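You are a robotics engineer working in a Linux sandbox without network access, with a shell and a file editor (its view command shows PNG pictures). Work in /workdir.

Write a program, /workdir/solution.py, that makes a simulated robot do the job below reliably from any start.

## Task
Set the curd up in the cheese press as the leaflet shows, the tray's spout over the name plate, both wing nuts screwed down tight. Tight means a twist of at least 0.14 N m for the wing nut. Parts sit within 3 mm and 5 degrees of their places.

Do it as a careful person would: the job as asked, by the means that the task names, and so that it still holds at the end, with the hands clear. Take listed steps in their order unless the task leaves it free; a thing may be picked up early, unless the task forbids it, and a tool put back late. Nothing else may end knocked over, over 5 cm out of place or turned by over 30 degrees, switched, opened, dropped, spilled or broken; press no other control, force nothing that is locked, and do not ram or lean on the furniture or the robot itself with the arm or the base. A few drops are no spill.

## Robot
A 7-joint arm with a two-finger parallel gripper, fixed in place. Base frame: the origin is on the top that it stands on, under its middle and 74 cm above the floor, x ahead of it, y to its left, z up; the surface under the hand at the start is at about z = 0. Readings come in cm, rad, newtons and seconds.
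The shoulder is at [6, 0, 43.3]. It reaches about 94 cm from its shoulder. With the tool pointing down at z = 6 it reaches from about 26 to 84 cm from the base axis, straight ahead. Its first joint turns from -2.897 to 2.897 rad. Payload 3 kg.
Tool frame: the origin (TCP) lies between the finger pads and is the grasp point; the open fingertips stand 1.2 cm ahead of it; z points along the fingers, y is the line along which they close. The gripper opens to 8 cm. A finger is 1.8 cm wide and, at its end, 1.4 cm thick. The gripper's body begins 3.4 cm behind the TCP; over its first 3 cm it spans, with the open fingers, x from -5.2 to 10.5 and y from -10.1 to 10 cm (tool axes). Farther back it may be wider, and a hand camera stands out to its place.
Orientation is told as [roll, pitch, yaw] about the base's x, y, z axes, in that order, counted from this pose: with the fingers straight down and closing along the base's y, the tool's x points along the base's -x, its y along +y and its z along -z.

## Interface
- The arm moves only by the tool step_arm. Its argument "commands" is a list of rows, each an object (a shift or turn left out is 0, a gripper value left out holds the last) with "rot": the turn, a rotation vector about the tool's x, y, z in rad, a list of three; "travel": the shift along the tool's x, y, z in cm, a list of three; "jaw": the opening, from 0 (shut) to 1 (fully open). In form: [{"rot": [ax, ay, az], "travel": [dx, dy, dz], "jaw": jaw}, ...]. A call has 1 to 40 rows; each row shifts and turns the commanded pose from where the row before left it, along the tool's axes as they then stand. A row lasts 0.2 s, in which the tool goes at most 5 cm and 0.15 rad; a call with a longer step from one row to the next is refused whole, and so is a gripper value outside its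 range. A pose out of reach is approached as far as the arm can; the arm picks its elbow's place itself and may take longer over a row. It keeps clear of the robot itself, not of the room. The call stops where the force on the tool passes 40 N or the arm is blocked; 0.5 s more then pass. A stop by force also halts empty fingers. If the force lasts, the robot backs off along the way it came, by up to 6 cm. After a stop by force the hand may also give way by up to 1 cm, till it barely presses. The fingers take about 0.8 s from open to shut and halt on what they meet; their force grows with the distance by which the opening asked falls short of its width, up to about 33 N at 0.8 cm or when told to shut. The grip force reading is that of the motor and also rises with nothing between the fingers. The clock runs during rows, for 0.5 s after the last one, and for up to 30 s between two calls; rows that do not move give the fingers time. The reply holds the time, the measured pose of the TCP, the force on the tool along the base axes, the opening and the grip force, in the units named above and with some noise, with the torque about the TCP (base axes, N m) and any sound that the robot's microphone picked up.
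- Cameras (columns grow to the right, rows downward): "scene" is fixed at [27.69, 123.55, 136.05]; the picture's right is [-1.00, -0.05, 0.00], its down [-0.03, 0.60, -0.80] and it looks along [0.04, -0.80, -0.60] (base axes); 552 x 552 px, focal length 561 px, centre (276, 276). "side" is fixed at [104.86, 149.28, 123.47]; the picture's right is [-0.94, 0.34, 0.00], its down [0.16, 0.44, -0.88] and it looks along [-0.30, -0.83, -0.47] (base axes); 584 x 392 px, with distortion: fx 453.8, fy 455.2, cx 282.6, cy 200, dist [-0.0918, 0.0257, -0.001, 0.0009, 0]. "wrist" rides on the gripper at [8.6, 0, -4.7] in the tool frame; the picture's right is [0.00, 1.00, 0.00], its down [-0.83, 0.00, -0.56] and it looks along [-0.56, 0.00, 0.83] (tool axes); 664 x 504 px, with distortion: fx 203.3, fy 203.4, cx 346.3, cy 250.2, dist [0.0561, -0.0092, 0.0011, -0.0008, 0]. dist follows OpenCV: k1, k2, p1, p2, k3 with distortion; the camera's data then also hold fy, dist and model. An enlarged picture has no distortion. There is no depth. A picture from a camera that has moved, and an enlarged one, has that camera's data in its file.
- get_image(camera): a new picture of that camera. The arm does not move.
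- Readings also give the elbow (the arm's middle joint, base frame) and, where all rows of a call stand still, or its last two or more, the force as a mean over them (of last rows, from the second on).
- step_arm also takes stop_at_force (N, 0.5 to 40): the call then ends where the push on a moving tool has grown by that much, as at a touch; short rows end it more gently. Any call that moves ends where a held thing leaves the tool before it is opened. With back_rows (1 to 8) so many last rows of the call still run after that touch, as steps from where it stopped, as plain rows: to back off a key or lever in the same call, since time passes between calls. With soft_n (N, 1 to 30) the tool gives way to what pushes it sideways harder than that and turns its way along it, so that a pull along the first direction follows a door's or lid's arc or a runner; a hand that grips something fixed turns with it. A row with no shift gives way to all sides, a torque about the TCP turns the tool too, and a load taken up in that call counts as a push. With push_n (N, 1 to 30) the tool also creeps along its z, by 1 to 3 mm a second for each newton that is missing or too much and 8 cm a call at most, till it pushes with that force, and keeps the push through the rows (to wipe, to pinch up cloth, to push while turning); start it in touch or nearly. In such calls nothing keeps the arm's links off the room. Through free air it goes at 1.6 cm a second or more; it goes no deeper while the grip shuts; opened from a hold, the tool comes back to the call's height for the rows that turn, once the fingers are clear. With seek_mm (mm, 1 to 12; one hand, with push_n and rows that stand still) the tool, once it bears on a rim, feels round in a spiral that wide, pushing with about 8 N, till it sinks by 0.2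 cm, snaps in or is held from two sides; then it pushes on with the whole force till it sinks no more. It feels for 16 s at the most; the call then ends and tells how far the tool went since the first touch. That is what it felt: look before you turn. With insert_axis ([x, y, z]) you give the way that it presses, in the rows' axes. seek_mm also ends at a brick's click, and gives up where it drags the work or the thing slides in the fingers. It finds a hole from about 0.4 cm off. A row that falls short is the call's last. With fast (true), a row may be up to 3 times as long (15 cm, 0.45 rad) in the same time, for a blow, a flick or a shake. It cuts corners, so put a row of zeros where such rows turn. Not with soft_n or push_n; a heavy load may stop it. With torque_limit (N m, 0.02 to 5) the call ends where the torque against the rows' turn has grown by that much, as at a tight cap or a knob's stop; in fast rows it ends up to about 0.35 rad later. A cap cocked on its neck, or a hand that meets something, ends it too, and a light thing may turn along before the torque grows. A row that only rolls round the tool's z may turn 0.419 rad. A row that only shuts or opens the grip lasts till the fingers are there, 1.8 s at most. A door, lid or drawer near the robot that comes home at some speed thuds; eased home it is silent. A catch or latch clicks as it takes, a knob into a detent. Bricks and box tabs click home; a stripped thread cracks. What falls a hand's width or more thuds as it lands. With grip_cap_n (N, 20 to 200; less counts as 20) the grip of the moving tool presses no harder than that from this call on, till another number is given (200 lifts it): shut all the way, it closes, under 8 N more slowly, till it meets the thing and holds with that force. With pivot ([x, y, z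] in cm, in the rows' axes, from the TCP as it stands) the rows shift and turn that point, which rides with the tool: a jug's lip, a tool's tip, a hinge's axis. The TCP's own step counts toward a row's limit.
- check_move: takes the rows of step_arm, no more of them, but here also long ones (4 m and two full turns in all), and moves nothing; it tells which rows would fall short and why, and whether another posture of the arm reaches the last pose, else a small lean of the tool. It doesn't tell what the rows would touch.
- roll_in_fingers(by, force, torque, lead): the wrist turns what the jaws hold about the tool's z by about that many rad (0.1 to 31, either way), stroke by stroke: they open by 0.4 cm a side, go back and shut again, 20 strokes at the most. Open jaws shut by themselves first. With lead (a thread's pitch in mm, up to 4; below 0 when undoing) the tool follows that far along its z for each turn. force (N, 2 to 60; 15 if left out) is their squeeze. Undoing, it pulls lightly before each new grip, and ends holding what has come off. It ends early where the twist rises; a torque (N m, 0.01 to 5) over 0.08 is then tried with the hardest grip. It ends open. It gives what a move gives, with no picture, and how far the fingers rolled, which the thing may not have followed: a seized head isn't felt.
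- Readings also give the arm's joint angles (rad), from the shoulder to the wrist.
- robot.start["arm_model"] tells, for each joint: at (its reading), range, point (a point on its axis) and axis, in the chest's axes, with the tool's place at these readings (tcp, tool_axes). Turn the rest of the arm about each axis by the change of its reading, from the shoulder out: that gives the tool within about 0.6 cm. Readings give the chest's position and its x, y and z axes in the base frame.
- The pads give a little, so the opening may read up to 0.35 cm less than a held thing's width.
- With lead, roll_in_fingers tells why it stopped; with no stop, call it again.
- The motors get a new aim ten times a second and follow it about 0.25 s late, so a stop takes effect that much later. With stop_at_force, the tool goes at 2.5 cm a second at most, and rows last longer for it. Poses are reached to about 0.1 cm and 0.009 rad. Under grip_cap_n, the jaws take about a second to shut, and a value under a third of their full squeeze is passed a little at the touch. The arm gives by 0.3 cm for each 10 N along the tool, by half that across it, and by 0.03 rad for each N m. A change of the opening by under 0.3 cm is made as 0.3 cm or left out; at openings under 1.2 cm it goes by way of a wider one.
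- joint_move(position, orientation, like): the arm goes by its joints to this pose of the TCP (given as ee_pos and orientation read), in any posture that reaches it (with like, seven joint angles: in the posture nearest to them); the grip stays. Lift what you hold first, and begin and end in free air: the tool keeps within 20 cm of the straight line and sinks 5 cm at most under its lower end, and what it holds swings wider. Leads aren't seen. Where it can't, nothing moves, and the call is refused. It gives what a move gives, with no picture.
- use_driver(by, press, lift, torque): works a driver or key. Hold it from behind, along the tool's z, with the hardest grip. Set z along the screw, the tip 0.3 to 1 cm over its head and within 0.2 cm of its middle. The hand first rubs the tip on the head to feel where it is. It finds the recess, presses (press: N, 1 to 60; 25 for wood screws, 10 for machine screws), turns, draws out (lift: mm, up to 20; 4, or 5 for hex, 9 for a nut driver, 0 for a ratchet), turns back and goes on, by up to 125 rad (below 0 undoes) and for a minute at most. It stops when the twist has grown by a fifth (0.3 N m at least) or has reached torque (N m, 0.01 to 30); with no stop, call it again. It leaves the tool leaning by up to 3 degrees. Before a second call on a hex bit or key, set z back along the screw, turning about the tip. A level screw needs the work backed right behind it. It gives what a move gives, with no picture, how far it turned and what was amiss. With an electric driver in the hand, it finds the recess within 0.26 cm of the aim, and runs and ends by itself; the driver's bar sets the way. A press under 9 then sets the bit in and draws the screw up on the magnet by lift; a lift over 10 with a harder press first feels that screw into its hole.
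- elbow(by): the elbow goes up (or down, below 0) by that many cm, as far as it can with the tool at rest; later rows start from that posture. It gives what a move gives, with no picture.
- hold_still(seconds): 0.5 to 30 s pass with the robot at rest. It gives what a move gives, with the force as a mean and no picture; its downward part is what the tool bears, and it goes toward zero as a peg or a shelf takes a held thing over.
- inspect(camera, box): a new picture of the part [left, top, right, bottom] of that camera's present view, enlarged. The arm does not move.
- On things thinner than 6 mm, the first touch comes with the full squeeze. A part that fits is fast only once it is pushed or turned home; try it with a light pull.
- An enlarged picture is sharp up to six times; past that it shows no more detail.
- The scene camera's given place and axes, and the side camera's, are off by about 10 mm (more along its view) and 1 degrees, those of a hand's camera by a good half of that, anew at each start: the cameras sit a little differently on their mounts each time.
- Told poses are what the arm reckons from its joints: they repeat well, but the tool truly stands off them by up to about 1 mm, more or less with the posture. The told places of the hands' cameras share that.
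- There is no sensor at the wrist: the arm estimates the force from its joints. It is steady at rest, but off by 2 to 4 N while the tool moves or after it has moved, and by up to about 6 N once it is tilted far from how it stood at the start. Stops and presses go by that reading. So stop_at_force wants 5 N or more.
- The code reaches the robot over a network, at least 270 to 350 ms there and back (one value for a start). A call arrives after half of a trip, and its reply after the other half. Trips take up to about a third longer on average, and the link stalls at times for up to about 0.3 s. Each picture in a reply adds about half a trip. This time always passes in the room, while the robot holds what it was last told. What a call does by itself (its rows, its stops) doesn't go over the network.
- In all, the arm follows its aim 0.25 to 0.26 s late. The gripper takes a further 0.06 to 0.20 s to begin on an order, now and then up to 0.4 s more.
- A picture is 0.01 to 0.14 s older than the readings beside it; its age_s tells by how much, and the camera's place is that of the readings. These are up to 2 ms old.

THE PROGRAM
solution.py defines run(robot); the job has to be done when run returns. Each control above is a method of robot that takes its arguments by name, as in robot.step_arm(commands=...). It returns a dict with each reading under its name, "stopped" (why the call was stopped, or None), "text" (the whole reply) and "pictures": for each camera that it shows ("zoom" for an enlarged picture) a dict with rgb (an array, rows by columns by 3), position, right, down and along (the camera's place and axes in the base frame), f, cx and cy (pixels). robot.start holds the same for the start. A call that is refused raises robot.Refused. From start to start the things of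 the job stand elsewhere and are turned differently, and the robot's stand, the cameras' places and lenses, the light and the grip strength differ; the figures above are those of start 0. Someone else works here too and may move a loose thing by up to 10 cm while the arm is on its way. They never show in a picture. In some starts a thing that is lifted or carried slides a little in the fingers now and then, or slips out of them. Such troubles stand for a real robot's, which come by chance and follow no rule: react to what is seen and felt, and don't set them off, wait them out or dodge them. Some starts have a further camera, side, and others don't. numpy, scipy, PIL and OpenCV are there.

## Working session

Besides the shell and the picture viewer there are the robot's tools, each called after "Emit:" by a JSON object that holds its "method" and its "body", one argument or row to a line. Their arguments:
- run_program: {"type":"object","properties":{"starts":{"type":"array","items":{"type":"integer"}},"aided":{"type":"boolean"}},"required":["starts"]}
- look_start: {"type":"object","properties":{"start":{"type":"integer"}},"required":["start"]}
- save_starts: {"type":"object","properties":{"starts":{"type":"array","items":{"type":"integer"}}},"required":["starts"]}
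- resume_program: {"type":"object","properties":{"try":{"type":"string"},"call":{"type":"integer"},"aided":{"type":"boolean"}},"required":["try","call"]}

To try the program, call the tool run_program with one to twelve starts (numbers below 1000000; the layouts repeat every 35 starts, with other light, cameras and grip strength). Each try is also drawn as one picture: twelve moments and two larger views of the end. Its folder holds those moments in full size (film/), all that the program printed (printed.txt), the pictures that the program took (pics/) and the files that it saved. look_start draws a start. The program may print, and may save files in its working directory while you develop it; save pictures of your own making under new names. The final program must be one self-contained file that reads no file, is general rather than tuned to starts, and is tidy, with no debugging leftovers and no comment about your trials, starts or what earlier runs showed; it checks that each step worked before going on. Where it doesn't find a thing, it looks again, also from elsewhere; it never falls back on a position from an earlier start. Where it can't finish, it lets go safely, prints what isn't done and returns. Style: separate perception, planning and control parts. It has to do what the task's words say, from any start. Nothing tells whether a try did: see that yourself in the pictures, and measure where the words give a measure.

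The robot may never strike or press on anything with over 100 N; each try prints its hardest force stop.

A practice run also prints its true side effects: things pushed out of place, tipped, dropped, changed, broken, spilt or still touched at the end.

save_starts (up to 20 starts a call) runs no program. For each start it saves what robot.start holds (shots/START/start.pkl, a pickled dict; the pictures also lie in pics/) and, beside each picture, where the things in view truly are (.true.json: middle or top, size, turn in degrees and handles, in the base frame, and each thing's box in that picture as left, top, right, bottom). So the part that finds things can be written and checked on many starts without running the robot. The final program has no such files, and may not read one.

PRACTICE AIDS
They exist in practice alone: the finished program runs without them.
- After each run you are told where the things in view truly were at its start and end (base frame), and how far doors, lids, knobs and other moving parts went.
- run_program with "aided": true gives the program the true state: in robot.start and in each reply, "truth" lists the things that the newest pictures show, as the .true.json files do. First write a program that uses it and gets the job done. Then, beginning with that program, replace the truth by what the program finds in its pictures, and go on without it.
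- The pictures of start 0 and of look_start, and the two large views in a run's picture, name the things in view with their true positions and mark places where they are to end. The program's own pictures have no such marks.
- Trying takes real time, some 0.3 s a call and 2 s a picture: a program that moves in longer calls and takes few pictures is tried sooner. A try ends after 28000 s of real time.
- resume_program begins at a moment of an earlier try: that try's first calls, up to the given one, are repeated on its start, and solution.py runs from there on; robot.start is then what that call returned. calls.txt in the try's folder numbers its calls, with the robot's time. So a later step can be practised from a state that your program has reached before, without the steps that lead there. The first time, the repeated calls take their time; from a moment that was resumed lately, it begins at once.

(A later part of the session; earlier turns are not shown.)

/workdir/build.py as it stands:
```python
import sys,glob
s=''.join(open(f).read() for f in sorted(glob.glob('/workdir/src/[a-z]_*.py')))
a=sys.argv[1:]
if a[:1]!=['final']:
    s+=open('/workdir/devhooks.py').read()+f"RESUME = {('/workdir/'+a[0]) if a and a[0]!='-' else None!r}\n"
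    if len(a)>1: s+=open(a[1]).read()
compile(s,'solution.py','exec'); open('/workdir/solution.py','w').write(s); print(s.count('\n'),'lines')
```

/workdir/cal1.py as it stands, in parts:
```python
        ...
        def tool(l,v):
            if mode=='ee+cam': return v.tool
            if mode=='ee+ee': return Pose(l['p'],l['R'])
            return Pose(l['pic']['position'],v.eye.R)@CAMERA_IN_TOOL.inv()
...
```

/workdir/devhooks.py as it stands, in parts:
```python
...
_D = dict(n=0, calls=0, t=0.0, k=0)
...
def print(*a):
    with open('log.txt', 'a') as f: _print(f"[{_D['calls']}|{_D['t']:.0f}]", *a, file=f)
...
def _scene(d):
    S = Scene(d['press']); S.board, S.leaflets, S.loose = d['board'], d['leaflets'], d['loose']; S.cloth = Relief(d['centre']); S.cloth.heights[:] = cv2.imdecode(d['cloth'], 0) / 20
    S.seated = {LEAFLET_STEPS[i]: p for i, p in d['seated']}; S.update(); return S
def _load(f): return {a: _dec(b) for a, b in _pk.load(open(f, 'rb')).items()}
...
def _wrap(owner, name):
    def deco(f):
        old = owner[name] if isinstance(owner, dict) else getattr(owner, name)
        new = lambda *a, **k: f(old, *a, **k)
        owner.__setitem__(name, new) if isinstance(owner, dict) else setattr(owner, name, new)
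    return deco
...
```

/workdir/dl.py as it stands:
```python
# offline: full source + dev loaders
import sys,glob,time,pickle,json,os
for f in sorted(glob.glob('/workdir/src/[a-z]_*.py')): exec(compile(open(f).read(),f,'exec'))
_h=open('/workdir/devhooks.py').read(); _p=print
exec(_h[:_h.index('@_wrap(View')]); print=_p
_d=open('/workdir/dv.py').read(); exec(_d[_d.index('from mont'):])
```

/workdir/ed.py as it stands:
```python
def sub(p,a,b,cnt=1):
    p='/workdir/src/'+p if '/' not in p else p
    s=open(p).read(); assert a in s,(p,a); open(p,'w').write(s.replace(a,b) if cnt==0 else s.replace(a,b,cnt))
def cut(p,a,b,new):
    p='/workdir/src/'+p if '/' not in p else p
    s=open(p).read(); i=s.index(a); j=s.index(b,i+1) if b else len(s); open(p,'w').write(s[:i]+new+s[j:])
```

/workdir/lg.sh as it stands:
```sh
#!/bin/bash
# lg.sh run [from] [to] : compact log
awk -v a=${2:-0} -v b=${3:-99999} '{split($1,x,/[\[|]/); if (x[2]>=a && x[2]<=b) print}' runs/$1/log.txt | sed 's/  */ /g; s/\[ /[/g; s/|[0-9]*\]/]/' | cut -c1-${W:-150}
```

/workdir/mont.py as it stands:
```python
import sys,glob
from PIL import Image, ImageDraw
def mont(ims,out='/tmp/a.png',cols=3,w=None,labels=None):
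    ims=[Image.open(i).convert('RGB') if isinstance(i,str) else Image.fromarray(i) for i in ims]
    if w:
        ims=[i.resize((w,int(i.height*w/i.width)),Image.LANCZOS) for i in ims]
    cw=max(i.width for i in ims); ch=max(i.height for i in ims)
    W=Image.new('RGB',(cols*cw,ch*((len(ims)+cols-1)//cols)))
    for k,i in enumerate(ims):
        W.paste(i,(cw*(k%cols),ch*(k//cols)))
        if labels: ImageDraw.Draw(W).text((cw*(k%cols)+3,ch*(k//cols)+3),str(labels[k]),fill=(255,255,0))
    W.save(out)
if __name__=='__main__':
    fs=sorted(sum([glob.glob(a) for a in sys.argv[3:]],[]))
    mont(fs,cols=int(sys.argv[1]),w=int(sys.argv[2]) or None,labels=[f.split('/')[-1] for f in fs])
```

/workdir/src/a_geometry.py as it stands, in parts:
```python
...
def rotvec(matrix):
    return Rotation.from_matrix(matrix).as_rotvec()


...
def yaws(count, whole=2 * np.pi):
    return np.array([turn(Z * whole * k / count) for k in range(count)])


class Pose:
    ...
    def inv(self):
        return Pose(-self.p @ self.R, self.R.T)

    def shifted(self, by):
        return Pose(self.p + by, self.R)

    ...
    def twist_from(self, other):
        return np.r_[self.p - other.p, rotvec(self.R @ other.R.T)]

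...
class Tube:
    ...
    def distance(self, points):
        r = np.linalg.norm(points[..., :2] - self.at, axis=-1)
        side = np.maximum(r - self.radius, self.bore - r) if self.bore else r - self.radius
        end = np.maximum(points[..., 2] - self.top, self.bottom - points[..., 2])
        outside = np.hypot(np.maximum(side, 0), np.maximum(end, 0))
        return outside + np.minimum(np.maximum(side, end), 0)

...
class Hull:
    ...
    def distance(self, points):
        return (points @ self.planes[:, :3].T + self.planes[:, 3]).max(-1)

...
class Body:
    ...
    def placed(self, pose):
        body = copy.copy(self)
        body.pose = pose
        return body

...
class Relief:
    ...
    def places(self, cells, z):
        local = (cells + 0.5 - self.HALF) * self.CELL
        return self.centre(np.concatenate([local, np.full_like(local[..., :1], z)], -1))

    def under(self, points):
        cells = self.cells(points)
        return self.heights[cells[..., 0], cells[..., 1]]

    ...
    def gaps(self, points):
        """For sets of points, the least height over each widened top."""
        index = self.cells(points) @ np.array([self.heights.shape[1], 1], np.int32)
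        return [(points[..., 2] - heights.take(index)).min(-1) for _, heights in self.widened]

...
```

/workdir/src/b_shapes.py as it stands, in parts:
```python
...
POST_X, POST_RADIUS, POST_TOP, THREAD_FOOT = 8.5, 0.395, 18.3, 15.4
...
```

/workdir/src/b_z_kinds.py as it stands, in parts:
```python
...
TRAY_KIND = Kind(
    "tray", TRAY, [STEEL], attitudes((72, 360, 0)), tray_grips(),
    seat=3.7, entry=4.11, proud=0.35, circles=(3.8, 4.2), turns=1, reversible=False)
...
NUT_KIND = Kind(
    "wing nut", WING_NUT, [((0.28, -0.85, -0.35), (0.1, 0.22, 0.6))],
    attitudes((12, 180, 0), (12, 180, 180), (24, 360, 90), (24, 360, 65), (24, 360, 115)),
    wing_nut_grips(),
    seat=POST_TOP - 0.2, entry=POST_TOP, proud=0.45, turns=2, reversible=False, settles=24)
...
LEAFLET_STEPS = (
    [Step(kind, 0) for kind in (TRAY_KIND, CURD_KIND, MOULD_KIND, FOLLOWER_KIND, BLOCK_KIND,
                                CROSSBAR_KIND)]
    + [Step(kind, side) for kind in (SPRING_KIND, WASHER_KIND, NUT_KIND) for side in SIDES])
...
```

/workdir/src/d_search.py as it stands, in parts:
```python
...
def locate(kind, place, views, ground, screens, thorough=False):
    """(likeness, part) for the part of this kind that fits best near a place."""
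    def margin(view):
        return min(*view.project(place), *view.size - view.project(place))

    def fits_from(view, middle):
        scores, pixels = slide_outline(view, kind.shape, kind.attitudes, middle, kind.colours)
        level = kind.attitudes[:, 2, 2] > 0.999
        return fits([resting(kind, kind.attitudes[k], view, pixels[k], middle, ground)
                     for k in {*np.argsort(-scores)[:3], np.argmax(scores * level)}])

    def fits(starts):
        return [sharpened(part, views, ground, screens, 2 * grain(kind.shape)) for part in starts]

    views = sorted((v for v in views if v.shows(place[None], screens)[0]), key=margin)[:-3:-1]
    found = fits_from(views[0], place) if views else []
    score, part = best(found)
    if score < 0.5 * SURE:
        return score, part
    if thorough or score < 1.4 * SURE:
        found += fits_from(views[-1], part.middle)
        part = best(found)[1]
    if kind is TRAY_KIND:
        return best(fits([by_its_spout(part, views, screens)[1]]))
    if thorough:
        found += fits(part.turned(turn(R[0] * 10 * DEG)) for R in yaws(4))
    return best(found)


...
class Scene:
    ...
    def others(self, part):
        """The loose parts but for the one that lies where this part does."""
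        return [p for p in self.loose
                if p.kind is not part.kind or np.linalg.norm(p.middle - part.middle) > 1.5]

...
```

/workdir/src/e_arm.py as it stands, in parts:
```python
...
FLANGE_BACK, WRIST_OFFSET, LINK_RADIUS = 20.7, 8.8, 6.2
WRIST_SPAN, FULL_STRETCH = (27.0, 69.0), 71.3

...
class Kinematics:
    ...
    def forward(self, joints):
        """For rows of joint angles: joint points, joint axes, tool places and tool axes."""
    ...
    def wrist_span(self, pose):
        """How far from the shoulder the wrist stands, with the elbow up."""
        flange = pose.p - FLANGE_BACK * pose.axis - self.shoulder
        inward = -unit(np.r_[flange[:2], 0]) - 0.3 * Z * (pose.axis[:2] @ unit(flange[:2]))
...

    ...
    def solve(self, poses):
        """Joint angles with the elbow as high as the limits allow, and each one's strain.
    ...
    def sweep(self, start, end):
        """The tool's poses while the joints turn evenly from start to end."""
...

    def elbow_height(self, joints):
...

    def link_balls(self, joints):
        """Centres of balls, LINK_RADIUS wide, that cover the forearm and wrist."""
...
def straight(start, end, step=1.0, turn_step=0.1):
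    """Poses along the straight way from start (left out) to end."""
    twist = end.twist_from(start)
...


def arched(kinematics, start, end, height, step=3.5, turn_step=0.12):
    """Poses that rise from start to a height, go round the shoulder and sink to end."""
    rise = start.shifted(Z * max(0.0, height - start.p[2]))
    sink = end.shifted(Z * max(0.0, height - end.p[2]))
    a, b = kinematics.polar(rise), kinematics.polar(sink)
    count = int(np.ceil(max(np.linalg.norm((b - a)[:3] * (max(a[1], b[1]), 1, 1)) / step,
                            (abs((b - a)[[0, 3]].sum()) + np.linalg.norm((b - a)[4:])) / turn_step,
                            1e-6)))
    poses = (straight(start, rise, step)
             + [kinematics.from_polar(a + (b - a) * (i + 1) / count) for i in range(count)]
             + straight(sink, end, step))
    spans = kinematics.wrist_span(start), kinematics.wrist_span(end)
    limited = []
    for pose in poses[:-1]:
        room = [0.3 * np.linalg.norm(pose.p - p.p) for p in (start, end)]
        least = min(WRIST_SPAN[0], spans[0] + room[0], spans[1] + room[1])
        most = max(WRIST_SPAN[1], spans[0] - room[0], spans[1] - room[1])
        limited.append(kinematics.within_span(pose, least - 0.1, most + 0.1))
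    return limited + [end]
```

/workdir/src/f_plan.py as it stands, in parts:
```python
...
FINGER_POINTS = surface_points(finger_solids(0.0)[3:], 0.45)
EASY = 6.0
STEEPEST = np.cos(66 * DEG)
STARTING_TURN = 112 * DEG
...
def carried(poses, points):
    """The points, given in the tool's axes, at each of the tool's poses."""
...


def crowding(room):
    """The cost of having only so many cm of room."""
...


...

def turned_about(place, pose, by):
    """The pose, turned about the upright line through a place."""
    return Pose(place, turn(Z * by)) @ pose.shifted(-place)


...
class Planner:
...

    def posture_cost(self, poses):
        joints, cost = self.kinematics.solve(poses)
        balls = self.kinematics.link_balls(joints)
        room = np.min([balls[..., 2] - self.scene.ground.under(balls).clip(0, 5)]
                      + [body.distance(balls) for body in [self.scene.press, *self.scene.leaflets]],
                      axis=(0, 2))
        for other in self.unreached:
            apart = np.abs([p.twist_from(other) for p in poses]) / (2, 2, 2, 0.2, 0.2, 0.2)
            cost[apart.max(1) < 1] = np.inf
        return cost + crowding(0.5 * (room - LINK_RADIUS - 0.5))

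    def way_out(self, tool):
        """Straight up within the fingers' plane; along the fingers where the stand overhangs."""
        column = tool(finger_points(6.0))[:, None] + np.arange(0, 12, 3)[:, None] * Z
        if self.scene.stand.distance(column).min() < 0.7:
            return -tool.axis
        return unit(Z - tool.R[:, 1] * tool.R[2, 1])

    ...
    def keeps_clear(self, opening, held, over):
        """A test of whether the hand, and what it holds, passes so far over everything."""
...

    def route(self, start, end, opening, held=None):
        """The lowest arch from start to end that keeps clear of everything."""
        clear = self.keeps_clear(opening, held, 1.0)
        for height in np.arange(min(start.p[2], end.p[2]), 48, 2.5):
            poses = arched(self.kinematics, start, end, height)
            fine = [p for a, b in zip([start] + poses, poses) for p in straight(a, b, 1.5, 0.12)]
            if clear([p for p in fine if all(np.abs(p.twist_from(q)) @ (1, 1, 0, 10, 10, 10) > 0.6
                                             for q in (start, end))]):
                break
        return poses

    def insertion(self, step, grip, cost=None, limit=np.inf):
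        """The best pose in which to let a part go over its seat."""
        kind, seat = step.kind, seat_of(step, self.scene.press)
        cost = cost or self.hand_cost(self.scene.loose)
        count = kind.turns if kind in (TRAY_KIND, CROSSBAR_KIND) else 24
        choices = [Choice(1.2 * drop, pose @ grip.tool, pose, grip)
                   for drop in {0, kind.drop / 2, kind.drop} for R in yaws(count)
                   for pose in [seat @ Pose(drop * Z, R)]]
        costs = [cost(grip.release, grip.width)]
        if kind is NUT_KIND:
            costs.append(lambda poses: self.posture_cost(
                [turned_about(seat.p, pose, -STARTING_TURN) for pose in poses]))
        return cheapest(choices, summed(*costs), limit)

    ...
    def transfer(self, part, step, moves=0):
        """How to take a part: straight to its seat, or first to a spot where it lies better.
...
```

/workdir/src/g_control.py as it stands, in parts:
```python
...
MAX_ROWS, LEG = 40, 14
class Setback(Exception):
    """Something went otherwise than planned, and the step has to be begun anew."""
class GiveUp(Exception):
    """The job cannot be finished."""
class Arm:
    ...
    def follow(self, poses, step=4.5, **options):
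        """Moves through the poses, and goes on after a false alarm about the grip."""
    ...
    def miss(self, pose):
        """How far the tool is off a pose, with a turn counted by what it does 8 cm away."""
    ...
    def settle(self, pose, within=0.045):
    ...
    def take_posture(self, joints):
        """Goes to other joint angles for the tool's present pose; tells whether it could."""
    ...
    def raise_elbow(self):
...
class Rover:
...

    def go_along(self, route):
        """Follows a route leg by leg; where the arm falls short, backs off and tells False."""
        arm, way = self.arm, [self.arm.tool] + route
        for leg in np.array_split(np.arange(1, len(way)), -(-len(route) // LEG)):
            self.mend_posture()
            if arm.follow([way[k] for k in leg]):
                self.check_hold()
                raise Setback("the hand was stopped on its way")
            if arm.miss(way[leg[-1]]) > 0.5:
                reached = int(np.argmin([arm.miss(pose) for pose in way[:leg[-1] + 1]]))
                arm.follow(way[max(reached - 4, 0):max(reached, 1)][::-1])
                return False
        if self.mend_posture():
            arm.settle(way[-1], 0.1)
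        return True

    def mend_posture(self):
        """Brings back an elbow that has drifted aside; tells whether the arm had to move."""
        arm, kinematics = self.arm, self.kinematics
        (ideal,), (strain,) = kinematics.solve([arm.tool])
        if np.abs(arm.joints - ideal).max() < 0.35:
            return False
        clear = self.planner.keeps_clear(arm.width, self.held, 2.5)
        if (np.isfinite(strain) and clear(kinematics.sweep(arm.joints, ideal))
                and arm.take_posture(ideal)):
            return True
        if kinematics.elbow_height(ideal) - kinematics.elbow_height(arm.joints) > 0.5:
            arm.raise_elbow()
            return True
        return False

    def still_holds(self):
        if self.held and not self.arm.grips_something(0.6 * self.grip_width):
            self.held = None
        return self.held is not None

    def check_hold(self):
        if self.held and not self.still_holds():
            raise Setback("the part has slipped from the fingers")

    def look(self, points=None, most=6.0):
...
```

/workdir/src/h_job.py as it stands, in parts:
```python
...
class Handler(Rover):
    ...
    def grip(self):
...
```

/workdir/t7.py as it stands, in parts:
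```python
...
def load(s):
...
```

```bash
cd /workdir && cat > x_r.py <<'EOF'
exec(open('dl.py').read())
st=pickle.load(open('runs/026_start49/start.pkl','rb')); K=Kinematics(st); print(K.shoulder,K.low,K.high)
d=_load('runs/026_start49/exam_48.pkl'); S=_scene(d); P=Planner(K,S); part=d['part']
t=P.transfer(part,LEAFLET_STEPS[0]); print(t.pick.tool.p,t.put.tool.p)
S.loose=S.others(part); held=part.placed(t.pick.grip.tool.inv())
a=t.pick.tool.shifted(4*Z); b=t.put.tool.shifted(2.6*Z)
r=P.route(a,b,0.3,held); clear=P.keeps_clear(0.3,held,1.0)
for p in r: print(p.p, round(K.wrist_span(p),1), clear([p]), K.solve([p])[0][0][3].round(2))
for z in range(8,40,3):
    p=Pose([*b.p[:2],z],b.R); print(z,round(K.wrist_span(p),1),K.solve([p]))
EOF
python3 x_r.py; grep "nut " runs/026_start49/log.txt | grep " q " | head -20 | cut -c1-200
```

```text
[ 6.02 -0.   43.31] [-2.86 -1.73 -2.86  0.1  -2.86 -0.58 -3.65] [2.86 1.73 2.86 3.04 2.86 3.12 2.08]
[37.19 39.11  3.22] [29.17 19.08  5.76]
[37.19 39.11 10.56] 42.9 True 2.34
[37.19 39.11 13.89] 42.1 True 2.37
[37.19 39.11 17.22] 41.6 True 2.39
[37.19 39.11 20.56] 41.3 True 2.4
[37.19 39.11 23.89] 41.2 True 2.4
[37.19 39.11 27.22] 41.5 True 2.39
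[37.19 39.11 30.56] 42.0 True 2.37
[37.19 39.11 33.89] 42.7 True 2.35
[37.19 39.11 37.22] 43.7 True 2.31
[37.19 39.11 40.56] 44.9 True 2.27
[37.19 39.11 43.89] 46.4 True 2.22
[37.19 39.11 47.22] 48.0 True 2.16
[36.49 35.98 47.22] 45.6 True 2.25
[35.64 32.93 47.22] 43.2 True 2.33
[34.63 29.96 47.22] 40.9 True 2.41
[33.48 27.09 47.22] 38.6 True 2.49
[32.18 24.31 47.22] 36.5 True 2.56
[30.74 21.64 47.22] 34.4 True 2.63
[29.17 19.08 47.22] 32.5 True 2.69
[29.17 19.08 43.98] 30.1 True 2.76
[29.17 19.08 40.75] 27.9 True 2.83
[30.41 20.09 37.51] 27.2 True 2.85
[31.64 21.11 34.27] 27.0 True 2.86
[32.57 21.87 31.03] 26.9 True 2.86
[33.49 22.64 27.79] 27.3 True 2.85
[33.8  22.89 24.55] 27.3 True 2.85
[33.8  22.89 21.32] 27.2 True 2.85
[33.49 22.64 18.08] 27.2 False 2.86
[32.88 22.13 14.84] 27.1 False 2.86
[31.64 21.11 11.6 ] 26.8 False 2.87
[29.17 19.08  8.36] 25.5 True 2.91
8 25.7 (array([[ 0.69,  0.46, -0.  ,  2.9 ,  0.  , -0.22, -0.88]]), array([0.35]))
11 24.2 (array([[ 0.69,  0.31, -0.  ,  2.95,  0.  , -0.12, -0.88]]), array([0.44]))
14 22.9 (array([[ 0.69,  0.16, -0.  ,  2.99, -0.  , -0.01, -0.88]]), array([0.56]))
17 21.9 (array([[ 0.69,  0.01, -0.  ,  3.02, -0.  ,  0.12, -0.88]]), array([inf]))
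20 21.4 (array([[ 0.69, -0.15, -0.  ,  3.03, -0.  ,  0.26, -0.88]]), array([inf]))
23 21.2 (array([[ 0.69, -0.29, -0.  ,  3.04, -0.  ,  0.4 , -0.88]]), array([inf]))
26 21.5 (array([[ 0.69, -0.43, -0.  ,  3.03, -0.  ,  0.54, -0.88]]), array([inf]))
29 22.1 (array([[ 0.69, -0.54,  0.  ,  3.01, -0.  ,  0.67, -0.88]]), array([inf]))
32 23.2 (array([[ 0.69, -0.63,  0.  ,  2.98, -0.  ,  0.79, -0.88]]), array([0.53]))
35 24.5 (array([[ 0.69, -0.71,  0.  ,  2.94, -0.  ,  0.91, -0.88]]), array([0.41]))
38 26.2 (array([[ 0.69, -0.76,  0.  ,  2.89, -0.  ,  1.02, -0.88]]), array([0.26]))
[681|1287]   nut -1 z 18.13 d [ 0.02 -0.01 -0.03] dyaw 1 sup 0.84 q [ 0.5   0.02  0.23  2.81 -0.01  0.3  -2.62]
[705|1338]   nut -1 z 17.84 d [ 0.05 -0.    0.01] dyaw -0 sup 0.82 q [ 0.3   0.04  0.41  2.8  -0.07  0.31 -2.57]
[720|1368]   nut -1 z 17.66 d [-0.02  0.01  0.  ] dyaw 0 sup 0.81 q [ 0.24  0.05  0.47  2.8  -0.07  0.3  -2.58]
[817|1549]   nut 1 z 18.16 d [ 0.07 -0.02 -0.06] dyaw -0 sup 0.80 q [-0.4  -0.23  0.88  3.03  0.58  0.3  -2.99]
[839|1597]   nut 1 z 17.84 d [-0.01 -0.01 -0.02] dyaw -1 sup 0.79 q [-0.38 -0.2   0.84  3.03  0.58  0.28 -3.01]
[854|1628]   nut 1 z 17.66 d [0.02 0.01 0.  ] dyaw -1 sup 0.80 q [-0.43 -0.2   0.9   3.03  0.58  0.28 -3.01]
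[869|1654]   nut 1 z 17.66 d [-0.03  0.01  0.  ] dyaw -0 sup 0.81 q [-0.42 -0.18  0.89  3.03  0.57  0.27 -3.  ]
[893|1730]   nut 1 z 17.40 d [ 0.01 -0.02 -0.04] dyaw 0 sup 0.86 q [-0.41 -0.17  0.87  3.03  0.55  0.25 -2.98]
[906|1754]   nut -1 z 17.66 d [ 0.   -0.01 -0.  ] dyaw 0 sup 0.80 q [ 0.    0.06  0.69  2.8  -0.12  0.29 -2.53]
[929|1834]   nut -1 z 17.41 d [-0.02 -0.02 -0.02] dyaw -0 sup 0.88 q [ 0.12  0.06  0.58  2.79 -0.12  0.3  -2.53]
```

```bash
cd /workdir && W=220 ./lg.sh 026_start53 0 45;  W=220 ./lg.sh 026_start53 480 660; ls runs/026_start53/film | head -20
```

```text
[20] SURVEY ['tra[-19. 3.]', 'cur[-33. -2.]', 'mou[-20. -18.]', 'fol[-34. -19.]', 'blo[28. 13.]', 'cro[-2. -21.]', 'spr[-13. 12.]', 'spr[1. 17.]', 'was[17. 1.]', 'was[24. 1.]', 'win[29. 3.]', 'win[26. -9.]']
[24] press [49.87 8.97 0. ] -134.72 0.72
[24] STEP tray 0 cpu 11
[30] exam tray at [-18.9 3.24 2.24] axis [-0. 0. 1.] [0.63, 0.78]
[30] plan seat=True 0.2+0.2 tilt 10>10 lean 0 grip [-0.1 4.86 2.04] w 0.3 cpu 0
[41] hand 0.52 d [0.11 -0.01 0.07] rot [0. 0. -0.1] w 0.27
[44] hand 0.59 d [0.02 -0.01 0.06] rot [0.2 0.8 0.2] w 0.27
[44] seat shift [-0.02 -0.05 0. ]
[487] nut -1 z 17.59 d [0.03 -0.03 0.01] dyaw -1 sup 0.84 q [-0.47 0.46 0.71 2.29 -0.56 0.57 -2.23]
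[489] STEP wing nut 1 cpu 74
[501] exam wing nut at [29.12 2.83 2.09] axis [-0.26 0.97 -0. ] [0.84, 0.73]
[501] plan seat=False 2.3+0.3 tilt 45>45 lean 90 grip [-0.65 0.61 1.18] w 3.5 cpu 2
[503] STOP row 13: the arm was blocked [31.11, -14.33, 7.42] [2.0, -1.1, 3.0]
[503] Setback with the wing nut: the hand was stopped on its way
[511] press [49.86 8.97 -0.06] -134.76 0.7
[517] seat check wing nut: 0.05 off [0.02 0.01 -0.01] tilt 0.8 ok
[529] SURVEY ['win[29. 3.]']
[534] exam wing nut at [29.14 2.89 2.16] axis [-0.27 0.96 -0. ] [0.9, 0.82]
[534] plan seat=False 2.2+0.3 tilt 45>45 lean 90 grip [-0.65 0.61 1.18] w 3.5 cpu 2
[536] STOP row 13: the arm was blocked (forearm on something outside) [30.67, -14.85, 8.14] [1.3, 1.6, 1.5]
[536] Setback with the wing nut: the hand was stopped on its way
[544] press [49.85 8.97 -0.07] -134.8 0.7
[549] seat check wing nut: 0.05 off [-0. 0.05 -0.06] tilt 1.1 ok
[561] SURVEY ['win[29. 3.]']
[571] exam wing nut at [29.11 2.91 2.11] axis [-0.27 0.96 -0. ] [0.9, 0.86]
[571] plan seat=False 2.2+0.3 tilt 45>45 lean 90 grip [-0.65 0.62 1.18] w 3.5 cpu 2
[583] hand 0.91 d [-0.02 -0.02 -0.04] rot [0.1 0.6 0.1] w 3.27
[587] hand 0.92 d [0. -0. -0.01] rot [-0.1 -0.5 0. ] w 3.27
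[596] exam wing nut at [-23.2 -12.03 2.03] axis [-1. 0.02 -0.01] [0.9, 0.7]
[596] plan seat=False 2.4+1.0 tilt 25>47 lean 18 grip [-0.21 0.71 1.32] w 4.1 cpu 4
[609] STOP row 3: the held thing left the tool [57.82, 34.1, 6.75] [-0.4, 1.1, -0.8]
[612] Setback with the wing nut: the wing nut was not lifted
[623] press [49.86 8.98 -0.06] -134.7 0.72
[628] seat check wing nut: 0.04 off [0.01 0.04 0.01] tilt 0.5 ok
[649] SURVEY ['win[-21. -12.]']
[655] exam wing nut at [-21.2 -12.24 2.01] axis [0.75 -0.67 0. ] [0.91, 0.82]
[655] plan seat=False 3.3+1.0 tilt 25>47 lean 18 grip [-0.23 0.7 1.32] w 4.1 cpu 4
00_0s.png
01_62s.png
02_109s.png
03_157s.png
04_247s.png
05_387s.png
06_601s.png
07_782s.png
08_966s.png
09_1128s.png
10_1389s.png
11_1687s.png
```

```bash
cd /workdir && cat > x_r.py <<'EOF'
exec(open('dl.py').read())
st=pickle.load(open('runs/026_start53/start.pkl','rb')); K=Kinematics(st); print(K.shoulder)
d=_load('runs/026_start53/exam_501.pkl'); S=_scene(d); P=Planner(K,S); part=d['part']
t=P.transfer(part,LEAFLET_STEPS[-1]); T=t.pick.tool; print(T.p,T.R)
q,s=K.solve([T]); print(q,s); pts,ax,_,_=K.forward(q); print(pts[0]); print(K.link_balls(q)[0])
print('leaflet',[l.corners for l in S.leaflets]); print('cloth max',S.cloth.heights.max()); 
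c=np.argwhere(S.cloth.heights>3); 
if len(c): print(S.cloth.places(c,0).min(0),S.cloth.places(c,0).max(0))
print(S.press.pose([(-8.5,0,18),(8.5,0,18)]))
EOF
python3 x_r.py; sed -n 498,504p runs/026_start53/calls.txt; python3 mont.py 2 700 runs/026_start53/film/00_0s.png runs/026_start53/film/08_966s.png
```

```text
[ 5.98  0.   43.3 ]
[ 31.32 -14.23   2.77] [[-0.68 -0.26 -0.68]
 [-0.18  0.97 -0.18]
 [ 0.71 -0.   -0.71]]
[[-0.32  0.71 -0.02  2.42 -0.58  0.79 -0.02]] [0.02]
[[  5.98   0.    43.3 ]
 [  5.98   0.    43.3 ]
 [ 25.5   -6.47  67.3 ]
 [ 31.39  -8.6   61.93]
 [ 39.39 -11.87  23.62]
 [ 39.39 -11.87  23.62]
 [ 38.15 -12.4    9.84]]
[[ 39.39 -11.87  23.62]
 [ 37.81  -5.57  23.52]
 [ 38.19 -11.38  29.37]
 [ 36.61  -5.08  29.27]
 [ 36.99 -10.89  35.12]
 [ 35.41  -4.58  35.02]
 [ 35.39 -10.23  42.78]
 [ 33.81  -3.93  42.68]
 [ 33.39  -9.41  52.36]
 [ 33.39  -9.41  52.36]
 [ 31.39  -8.6   61.93]
 [ 31.39  -8.6   61.93]]
leaflet [array([[ 97.19,  26.74,   0.07],
       [ 67.79,  -3.26,   0.02],
       [ 74.69, -10.07,  26.49],
       [104.09,  19.93,  26.54],
       [110.97,  13.23,   0.  ],
       [ 81.57, -16.77,  -0.05]])]
cloth max 11.0
[ 22.11 -55.67   0.02] [ 65.75 -11.62   0.04]
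[[55.84 14.93 17.97]
 [43.88  2.85 17.94]]
498 925.8 s step_arm
499 933.3 s joint_move
500 934.3 s step_arm
501 934.6 s inspect
502 939.4 s step_arm
503 943.9 s step_arm
504 945.3 s step_arm
```

View /tmp/a.png

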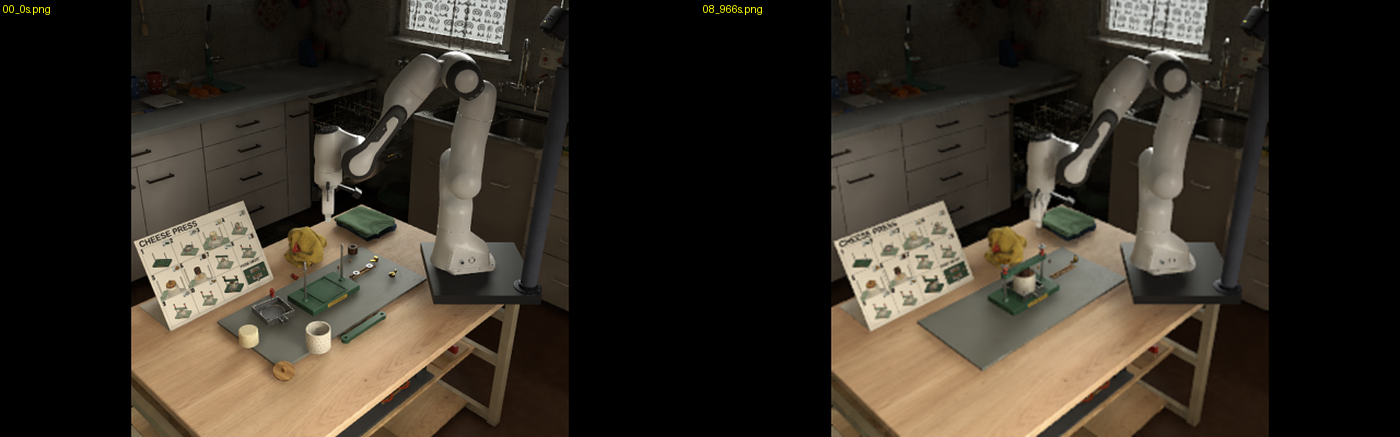

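```bash
cd /workdir && cat > x_a.py <<'EOF'
@_wrap(Arm, 'follow')
def _(old, s, poses, *a, **k):
    r = old(s, poses, *a, **k)
    K = _D.get('K'); 
    if K: print('   q', s.joints, 'ideal', K.solve([s.tool])[0][0], 'tool', s.tool.p, 'wrist', K.forward(s.joints[None])[0][0, 5], len(poses))
    if r: raise GiveUp('test end')
    return r
@_wrap(Job, 'prepare')
def _(old, s): old(s); _D['K'] = s.kinematics
@_wrap(Job, 'withdraw')
def _(old, s): pass
EOF
python3 build.py runs/026_start53/state_489.pkl x_a.py
```

```text
2826 lines
```

Emit:
{"method": "resume_program", "body": {
  "try": "026_start53",
  "call": 489
}}

```text
start 53: the program ran to its end; ended at 944 s after 13 calls; force stops 0; side effects: cp bed is still touched; picture: runs/027_start53/film.png
truly, at the start (base frame, cm): whey tray middle [65.5, 20.0, 2.3], turned -143.0 degrees; drained curd middle [72.1, 33.7, 3.6], turned -2.0 degrees; cheese mould middle [51.0, 35.4, 4.5], turned -86.0 degrees; follower disc middle [60.4, 46.9, 2.4], turned 157.0 degrees; pressure block middle [39.5, -20.4, 2.6], turned -52.0 degrees; press crossbar middle [36.8, 25.3, 0.7], turned 45.0 degrees; press spring middle [67.5, 9.0, 2.6], turned 93.0 degrees; thick washer middle [38.5, -3.9, 2.3], turned -135.0 degrees; press spring middle [60.8, -3.9, 0.8], turned 42.0 degrees; thick washer middle [33.6, -8.8, 2.3], turned -135.0 degrees; wing nut middle [31.3, -14.0, 2.1], turned 60.0 degrees; wing nut middle [25.5, -3.5, 2.3], turned -135.0 degrees; cheese press bed middle [49.8, 8.8, 9.7], turned -135.0 degrees; grey dairy board middle [48.4, 10.3, 1.3], turned -135.0 degrees; yellow t-shirt middle [57.5, -21.4, 3.2], its own corners (two of the hem, then the upper outer ends) [[53.0, -17.3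, 0.2], [57.2, -20.7, 0.1], [52.8, -30.9, 0.1], [59.4, -12.4, 0.1]], the middle of its top edge [62.7, -28.0, 0.3], 19% lying open
truly, at the end (base frame, cm): whey tray middle [49.1, 9.7, 4.8], turned -135.0 degrees; drained curd middle [49.8, 8.9, 6.5], turned 111.0 degrees; cheese mould middle [49.8, 8.8, 7.4], turned 131.0 degrees; follower disc middle [49.9, 8.8, 10.5], turned -135.0 degrees; pressure block middle [49.8, 8.8, 11.3], turned -129.0 degrees; press crossbar middle [49.8, 8.9, 13.4], turned 45.0 degrees; press spring middle [55.8, 14.8, 15.5], turned -45.0 degrees; thick washer middle [43.9, 2.9, 17.1], turned -166.0 degrees; press spring middle [43.9, 2.8, 15.5], turned 98.0 degrees; thick washer middle [55.9, 14.9, 17.1], turned 62.0 degrees; wing nut middle [31.4, -13.8, 2.0], turned 60.0 degrees; wing nut middle [55.9, 14.9, 18.7], turned -5.0 degrees; yellow t-shirt middle [57.5, -21.4, 3.2], its own corners (two of the hem, then the upper outer ends) [[53.0, -17.3, 0.2], [57.2, -20.7, 0.1], [52.8, -30.9, 0.1], [59.4, -12.4, 0.1]], the middle of its top edge [62.7, -28.0, 0.3], 19% lying open; folded green t-shirt middle [33.6, -43.5, 3.1], turned 46.0 degrees; folded blue t-shirt middle [32.6, -43.1, 1.0], turned 44.0 degrees; cheese press bed middle [49.9, 8.8, 9.7], turned -135.0 degrees
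```

```bash
cd /workdir && ls runs | tail -3 && W=250 ./lg.sh 027_start53
```

```text
026_start52
026_start53
027_start53
[489] STEP wing nut 1 cpu 1
[491] q [-0.5 0.15 0.34 2.71 -0.57 0.27 -1.86] ideal [-0.11 0.14 -0.01 2.73 -0.4 0.24 -1.99] tool [45.96 -3.31 18.16] wrist [36.99 -4.63 38.78] 8
[493] q [0.1 0.32 -0.68 2.77 -1.91 -0.03 -0.24] ideal [-0.59 0.23 -0.04 2.82 -1.78 0.16 -0.46] tool [31.38 -12.45 12.93] wrist [29.46 -16.63 34.95] 8
[496] q [-0.95 0.25 0.19 2.75 -2.26 0.03 0.68] ideal [-0.43 0.22 -0.01 3.1 0.08 -0.34 -1.33] tool [31.02 -13.13 13.86] wrist [27.58 -19.91 35.07] 9
[498] q [-1.66 0.36 0.73 2.75 -2.48 0.03 1.47] ideal [-0.37 0.16 0.03 2.8 2.26 0.11 -2.62] tool [30.6 -13.91 14.79] wrist [24.52 -22.77 34.56] 9
[500] exam wing nut at [29.14 2.85 2.1 ] axis [-0.26 0.96 -0. ] [0.89, 0.79]
[500] plan seat=False 2.2+0.3 tilt 45>45 lean 90 grip [-0.65 0.61 1.18] w 3.5 cpu 2
[502] STOP row 13: the arm was blocked (forearm on something outside) [31.21, -14.39, 7.32] [1.7, -0.1, 2.7]
[502] q [0.73 0.86 -0.78 2.54 0.49 0.77 -0.83] ideal [-0.34 0.54 -0.01 2.53 -0.57 0.8 -0.05] tool [31.21 -14.39 7.32] wrist [38.73 -5.55 26.58] 13
[502] Stopped, as test end. Not done: seat a wing nut, tighten a wing nut, tighten a wing nut.
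[502] END cpu 6
```

```bash
cd /workdir && cat > x_e.py <<'EOF'
from ed import sub, cut
f='src/e_arm.py'
sub(f,'WRIST_SPAN, FULL_STRETCH = (27.0, 69.0), 71.3','WRIST_SPAN, FULL_FOLD, FULL_STRETCH = (27.0, 69.0), 20.0, 71.3')
cut(f,'def arched(','    rise = start.shifted','''def arched(kinematics, start, end, height, fold=WRIST_SPAN[0], step=3.5, turn_step=0.12):
    """Poses that rise from start to a height, go round the shoulder and sink to end.

    They bulge outward where the wrist would come nearer to the shoulder than fold.
    """
''')
sub(f,'least = min(WRIST_SPAN[0], spans[0]','least = min(fold, spans[0]')
f='src/f_plan.py'
sub(f,'''EASY = 6.0
''','''WRIST_RANGE = np.vstack([radius * yaws(32)[:, 0] for radius in (8, 12)]) - FLANGE_BACK * Z
EASY = 6.0
''')
cut(f,'    def posture_cost(','    def way_out(','''    def link_room(self, joints, shift=0.0):
        """How far the forearm keeps from the press, the leaflet and the table, for rows of joints."""
        scene, balls = self.scene, self.kinematics.link_balls(joints) + shift
        return np.min([balls[..., 2] - scene.ground.under(balls).clip(0, 5)]
                      + [body.distance(balls) for body in [scene.press, *scene.leaflets]],
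                      axis=(0, 2)) - LINK_RADIUS

    def posture_cost(self, poses):
        joints, cost = self.kinematics.solve(poses)
        for other in self.unreached:
            apart = np.abs([p.twist_from(other) for p in poses]) / (2, 2, 2, 0.2, 0.2, 0.2)
            cost[apart.max(1) < 1] = np.inf
        return cost + crowding(0.5 * (self.link_room(joints) - 0.5))

''')
cut(f,'    def route(','    def insertion(','''    def route(self, start, end, opening, held=None):
        """The lowest arch from start to end that keeps clear of everything, else the highest.

        The wrist gets room all round the tool, as the elbow may drift on the way.
        """
        clear = self.keeps_clear(opening, held, 1.0)
        for fold, height in itertools.product((WRIST_SPAN[0], FULL_FOLD),
                                              np.arange(min(start.p[2], end.p[2], 47), 48, 2.5)):
            poses = arched(self.kinematics, start, end, height, fold)
            between = [p for a, b in zip([start] + poses, poses) for p in straight(a, b, 1.5, 0.12)
                       if not (plumb(p, start) or plumb(p, end))]
            if not between or (self.scene.standing.gaps(carried(between, WRIST_RANGE))[-1].min()
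                               > LINK_RADIUS and clear(between)):
                break
        return poses

''')
sub(f,'''def turned_about(''','''def plumb(pose, other):
    """Whether a pose lies straight over or under another."""
    return np.abs(pose.twist_from(other)) @ (1, 1, 0, 10, 10, 10) < 0.6


def turned_about(''')
sub(f,'''        if kind is NUT_KIND:
            costs.append(''','''        if kind is TRAY_KIND:
            costs.append(lambda poses: self.kinematics.solve(
                [pose.shifted(POST_TOP * Z) for pose in poses])[1].clip(0, 3))
        if kind is NUT_KIND:
            costs.append(''')
f='src/g_control.py'
cut(f,'    def go_along(','    def still_holds(','''    def go_along(self, route):
        """Follows a route leg by leg; where the arm falls short, backs off and tells False."""
        arm, way = self.arm, [self.arm.tool] + route
        top = len(route)
        while top > 1 and rotvec(way[top - 1].R.T @ way[-1].R) @ rotvec(way[top - 1].R.T @ way[-1].R) < 1e-6:
            top -= 1
        legs = np.array_split(np.arange(1, top + 1), -(-top // LEG)) + [range(top + 1, len(way))]
        for leg in filter(len, legs):
            self.mend_posture()
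            if leg[0] > top:
                self.clear_forearm(way[-1])
            if arm.follow([way[k] for k in leg]):
                self.check_hold()
                raise Setback("the hand was stopped on its way")
            if arm.miss(way[leg[-1]]) > 0.5:
                reached = int(np.argmin([arm.miss(pose) for pose in way[:leg[-1] + 1]]))
                arm.follow(way[max(reached - 4, 0):max(reached, 1)][::-1])
                return False
        if self.mend_posture():
            arm.settle(way[-1], 0.1)
        return True

    def clear_forearm(self, target):
        """Before the hand sinks to a target, mends a posture that would foul something there."""
        arm = self.arm
        for rise in (0, 6, 6):
            if self.planner.link_room(arm.joints[None], target.p - arm.tool.p)[0] > 0.3:
                break
            if rise:
                arm.follow([arm.tool.shifted(rise * Z)])
            self.mend_posture(0.1)

    def mend_posture(self, within=0.35):
        """Brings back an elbow that has drifted aside; tells whether the arm had to move."""
        arm, kinematics = self.arm, self.kinematics
        (ideal,), (strain,) = kinematics.solve([arm.tool])
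        if np.abs(arm.joints - ideal).max() < within:
            return False
        clear = self.planner.keeps_clear(arm.width, self.held, 2.5)
        if (np.isfinite(strain) and clear(kinematics.sweep(arm.joints, ideal))
                and arm.take_posture(ideal)):
            return True
        if kinematics.elbow_height(ideal) - kinematics.elbow_height(arm.joints) > 0.5:
            arm.raise_elbow()
            return True
        return False

''')
sub(f,'''        top = len(route)
        while top > 1 and rotvec(way[top - 1].R.T @ way[-1].R) @ rotvec(way[top - 1].R.T @ way[-1].R) < 1e-6:
            top -= 1
''','''        top = 1 + [np.allclose(pose.R, route[-1].R) for pose in route].index(True)
''')
EOF
cat ed.py; python3 x_e.py && grep -n "def arched" -A8 src/e_arm.py && python3 - <<'EOF'
exec(open('/workdir/dl.py').read())
st=pickle.load(open('runs/026_start49/start.pkl','rb')); K=Kinematics(st)
d=_load('runs/026_start49/exam_48.pkl'); S=_scene(d); P=Planner(K,S); part=d['part']
t=P.transfer(part,LEAFLET_STEPS[0]); print(t.cost,t.pick.tool.p,t.put.tool.p)
S.loose=S.others(part); held=part.placed(t.pick.grip.tool.inv())
a=t.pick.tool.shifted(4*Z); b=t.put.tool.shifted(2.6*Z)
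r=P.route(a,b,0.3,held); clear=P.keeps_clear(0.3,held,1.0)
print(max(p.p[2] for p in r),[clear([p]) for p in r].count(False))
EOF
```

```text
def sub(p,a,b,cnt=1):
    p='/workdir/src/'+p if '/' not in p else p
    s=open(p).read(); assert a in s,(p,a); open(p,'w').write(s.replace(a,b) if cnt==0 else s.replace(a,b,cnt))
def cut(p,a,b,new):
    p='/workdir/src/'+p if '/' not in p else p
    s=open(p).read(); i=s.index(a); j=s.index(b,i+1) if b else len(s); open(p,'w').write(s[:i]+new+s[j:])
129:def arched(kinematics, start, end, height, fold=WRIST_SPAN[0], step=3.5, turn_step=0.12):
130-    """Poses that rise from start to a height, go round the shoulder and sink to end.
131-
132-    They bulge outward where the wrist would come nearer to the shoulder than fold.
133-    """
134-    rise = start.shifted(Z * max(0.0, height - start.p[2]))
135-    sink = end.shifted(Z * max(0.0, height - end.p[2]))
136-    a, b = kinematics.polar(rise), kinematics.polar(sink)
137-    count = int(np.ceil(max(np.linalg.norm((b - a)[:3] * (max(a[1], b[1]), 1, 1)) / step,
0.9264064610025751 [45.43 31.64  3.19] [37.44 11.64  5.74]
22.188266427092806 0
```

```bash
cd /workdir && W=200 ./lg.sh 026_start50 30 130;  W=170 ./lg.sh 026_start50 130 2000 | grep -n "STEP\|Setback\|seat check\|press \[" | head -50
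```

```text
[35] exam tray at [-19.96 6.88 2.28] axis [-0. 0. 1.] [0.74, 0.36]
[35] plan seat=True 0.6+0.5 tilt 10>10 lean 0 grip [-4.86 3.3 2.04] w 0.3 cpu 1
[48] hand 0.50 d [0.02 -0.06 0.11] rot [0.1 -1.4 -0.5] w 0.27
[51] hand 0.48 d [-0. 0.01 0.01] rot [0. -0. 0.1] w 0.27
[51] seat shift [0.06 -0.13 0. ]
[57] STOP row 7: F [37.44, 41.47, 6.2] [-0.2, -1.1, -0.3]
[58] STOP row 3: F [37.44, 41.43, 6.19] [-0.9, -1.4, 0.9]
[59] STOP row 2: it sank and bears again, or is held from two sides [37.31, 41.24, 5.87] [0.8, -0.6, 0.4]
[59] SEEK [-0.13 -0.19 -0.32] time: 117.7
[59] lower True [-0.15 -0.12 0.12] drop 0.0 F [0.8 -0.6 0.4]
[67] seat check tray: 0.72 off [-0.07 0.02 -0.11] tilt 0.9 ok
[67] STEP curd 0 cpu 17
[72] exam curd at [-31.42 7.49 3.57] axis [-0. -0. 1.] [0.81, 0.88]
[72] plan seat=True 0.2+0.3 tilt 0>0 lean 0 grip [0. 0. 3.3] w 5.8 cpu 0
[81] close True 5.8 5.1 3.8
[84] hand 0.86 d [-0.06 -0.01 0.18] rot [-0.2 -0. -0.1] w 5.08
[87] hand 0.77 d [0.02 0. 0.04] rot [-0.1 0.3 0.4] w 5.08
[87] seat shift [-0.13 0.03 0. ]
[90] lower True [-0.04 0.04 -0.03] drop 0.0 F [0.5 0.1 -1.5]
[98] seat check curd: 0.83 off [-0.07 0.08 0. ] tilt 0.4 ok
[98] STEP mould 0 cpu 21
[105] exam mould at [-18.1 -10.28 4.49] axis [-0. -0. 1.] [0.68, 0.74]
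[105] plan seat=True 0.1+0.2 tilt 0>0 lean 0 grip [0. 0. 5.3] w 7.4 cpu 0
[115] hand 0.86 d [-0.06 -0.01 0.15] rot [-0.2 0.1 0. ] w 7.32
[118] hand 0.80 d [0.03 -0.01 -0.01] rot [0. 0.1 0. ] w 7.32
[118] seat shift [0. -0.02 0. ]
[126] lower True [-0.07 -0.04 -0.01] drop 0.0 F [0. -0.1 -0.4]
1:[134] seat check mould: 0.76 off [-0.1 0.06 -0.04] tilt 0.3 ok
2:[134] STEP follower 0 cpu 26
9:[170] seat check follower: 0.88 off [0.01 -0.03 -0.02] tilt 0.2 ok
10:[170] STEP block 0 cpu 31
17:[206] seat check block: 0.81 off [-0.13 0.01 -0.06] tilt 0.2 ok
18:[206] STEP crossbar 0 cpu 35
26:[244] seat check crossbar: 0.61 off [-0.06 0.03 -0.16] tilt 5.3 BAD
33:[277] seat check crossbar: 0.62 off [-0.06 0.02 -0.11] tilt 5.5 BAD
71:[349] Setback with the crossbar: the seat is not seen where it was
73:[366] press [33.25 34.78 0.01] -84.64 0.34
79:[399] Setback with the crossbar: the seat is not seen where it was
81:[413] press [33.04 36.21 0. ] -84.49 0.36
170:[614] Setback with the crossbar: the crossbar does not go onto its seat
172:[629] press [33.15 36.27 -0.02] -84.37 0.38
219:[742] Setback with the crossbar: the crossbar does not go onto its seat
221:[754] press [33.07 36.46 -0.06] -84.77 0.53
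232:[811] seat check crossbar: 0.59 off [0.03 0.28 -0.07] tilt 0.7 ok
233:[811] STEP spring -1 cpu 119
246:[852] seat check spring: 0.83 off [0.12 0.28 0.02] tilt 0.0 ok
247:[852] STEP spring 1 cpu 124
263:[898] seat check spring: 0.92 off [-0.03 0.33 -0.19] tilt 0.4 ok
264:[898] STEP washer -1 cpu 129
273:[936] seat check washer: 0.78 off [0.05 0.4 -0.01] tilt 0.8 BAD
279:[965] seat check washer: 0.79 off [0.17 0.34 -0.03] tilt 0.1 ok
280:[965] STEP washer 1 cpu 136
289:[1003] seat check washer: 0.90 off [-0.02 0.33 -0.01] tilt 0.2 ok
290:[1003] STEP wing nut -1 cpu 140
298:[1053] Setback with the wing nut: the wing nut was not lifted
299:[1060] press [33.1 36.79 -0.07] -85.23 0.48
300:[1065] seat check wing nut: 0.03 off [-0.09 -0.07 -0.5 ] tilt 0.9 ok
330:[1264] STEP wing nut 1 cpu 180
351:[1403] STEP wing nut 1 tight cpu 196
369:[1446] STEP wing nut -1 tight cpu 197
```

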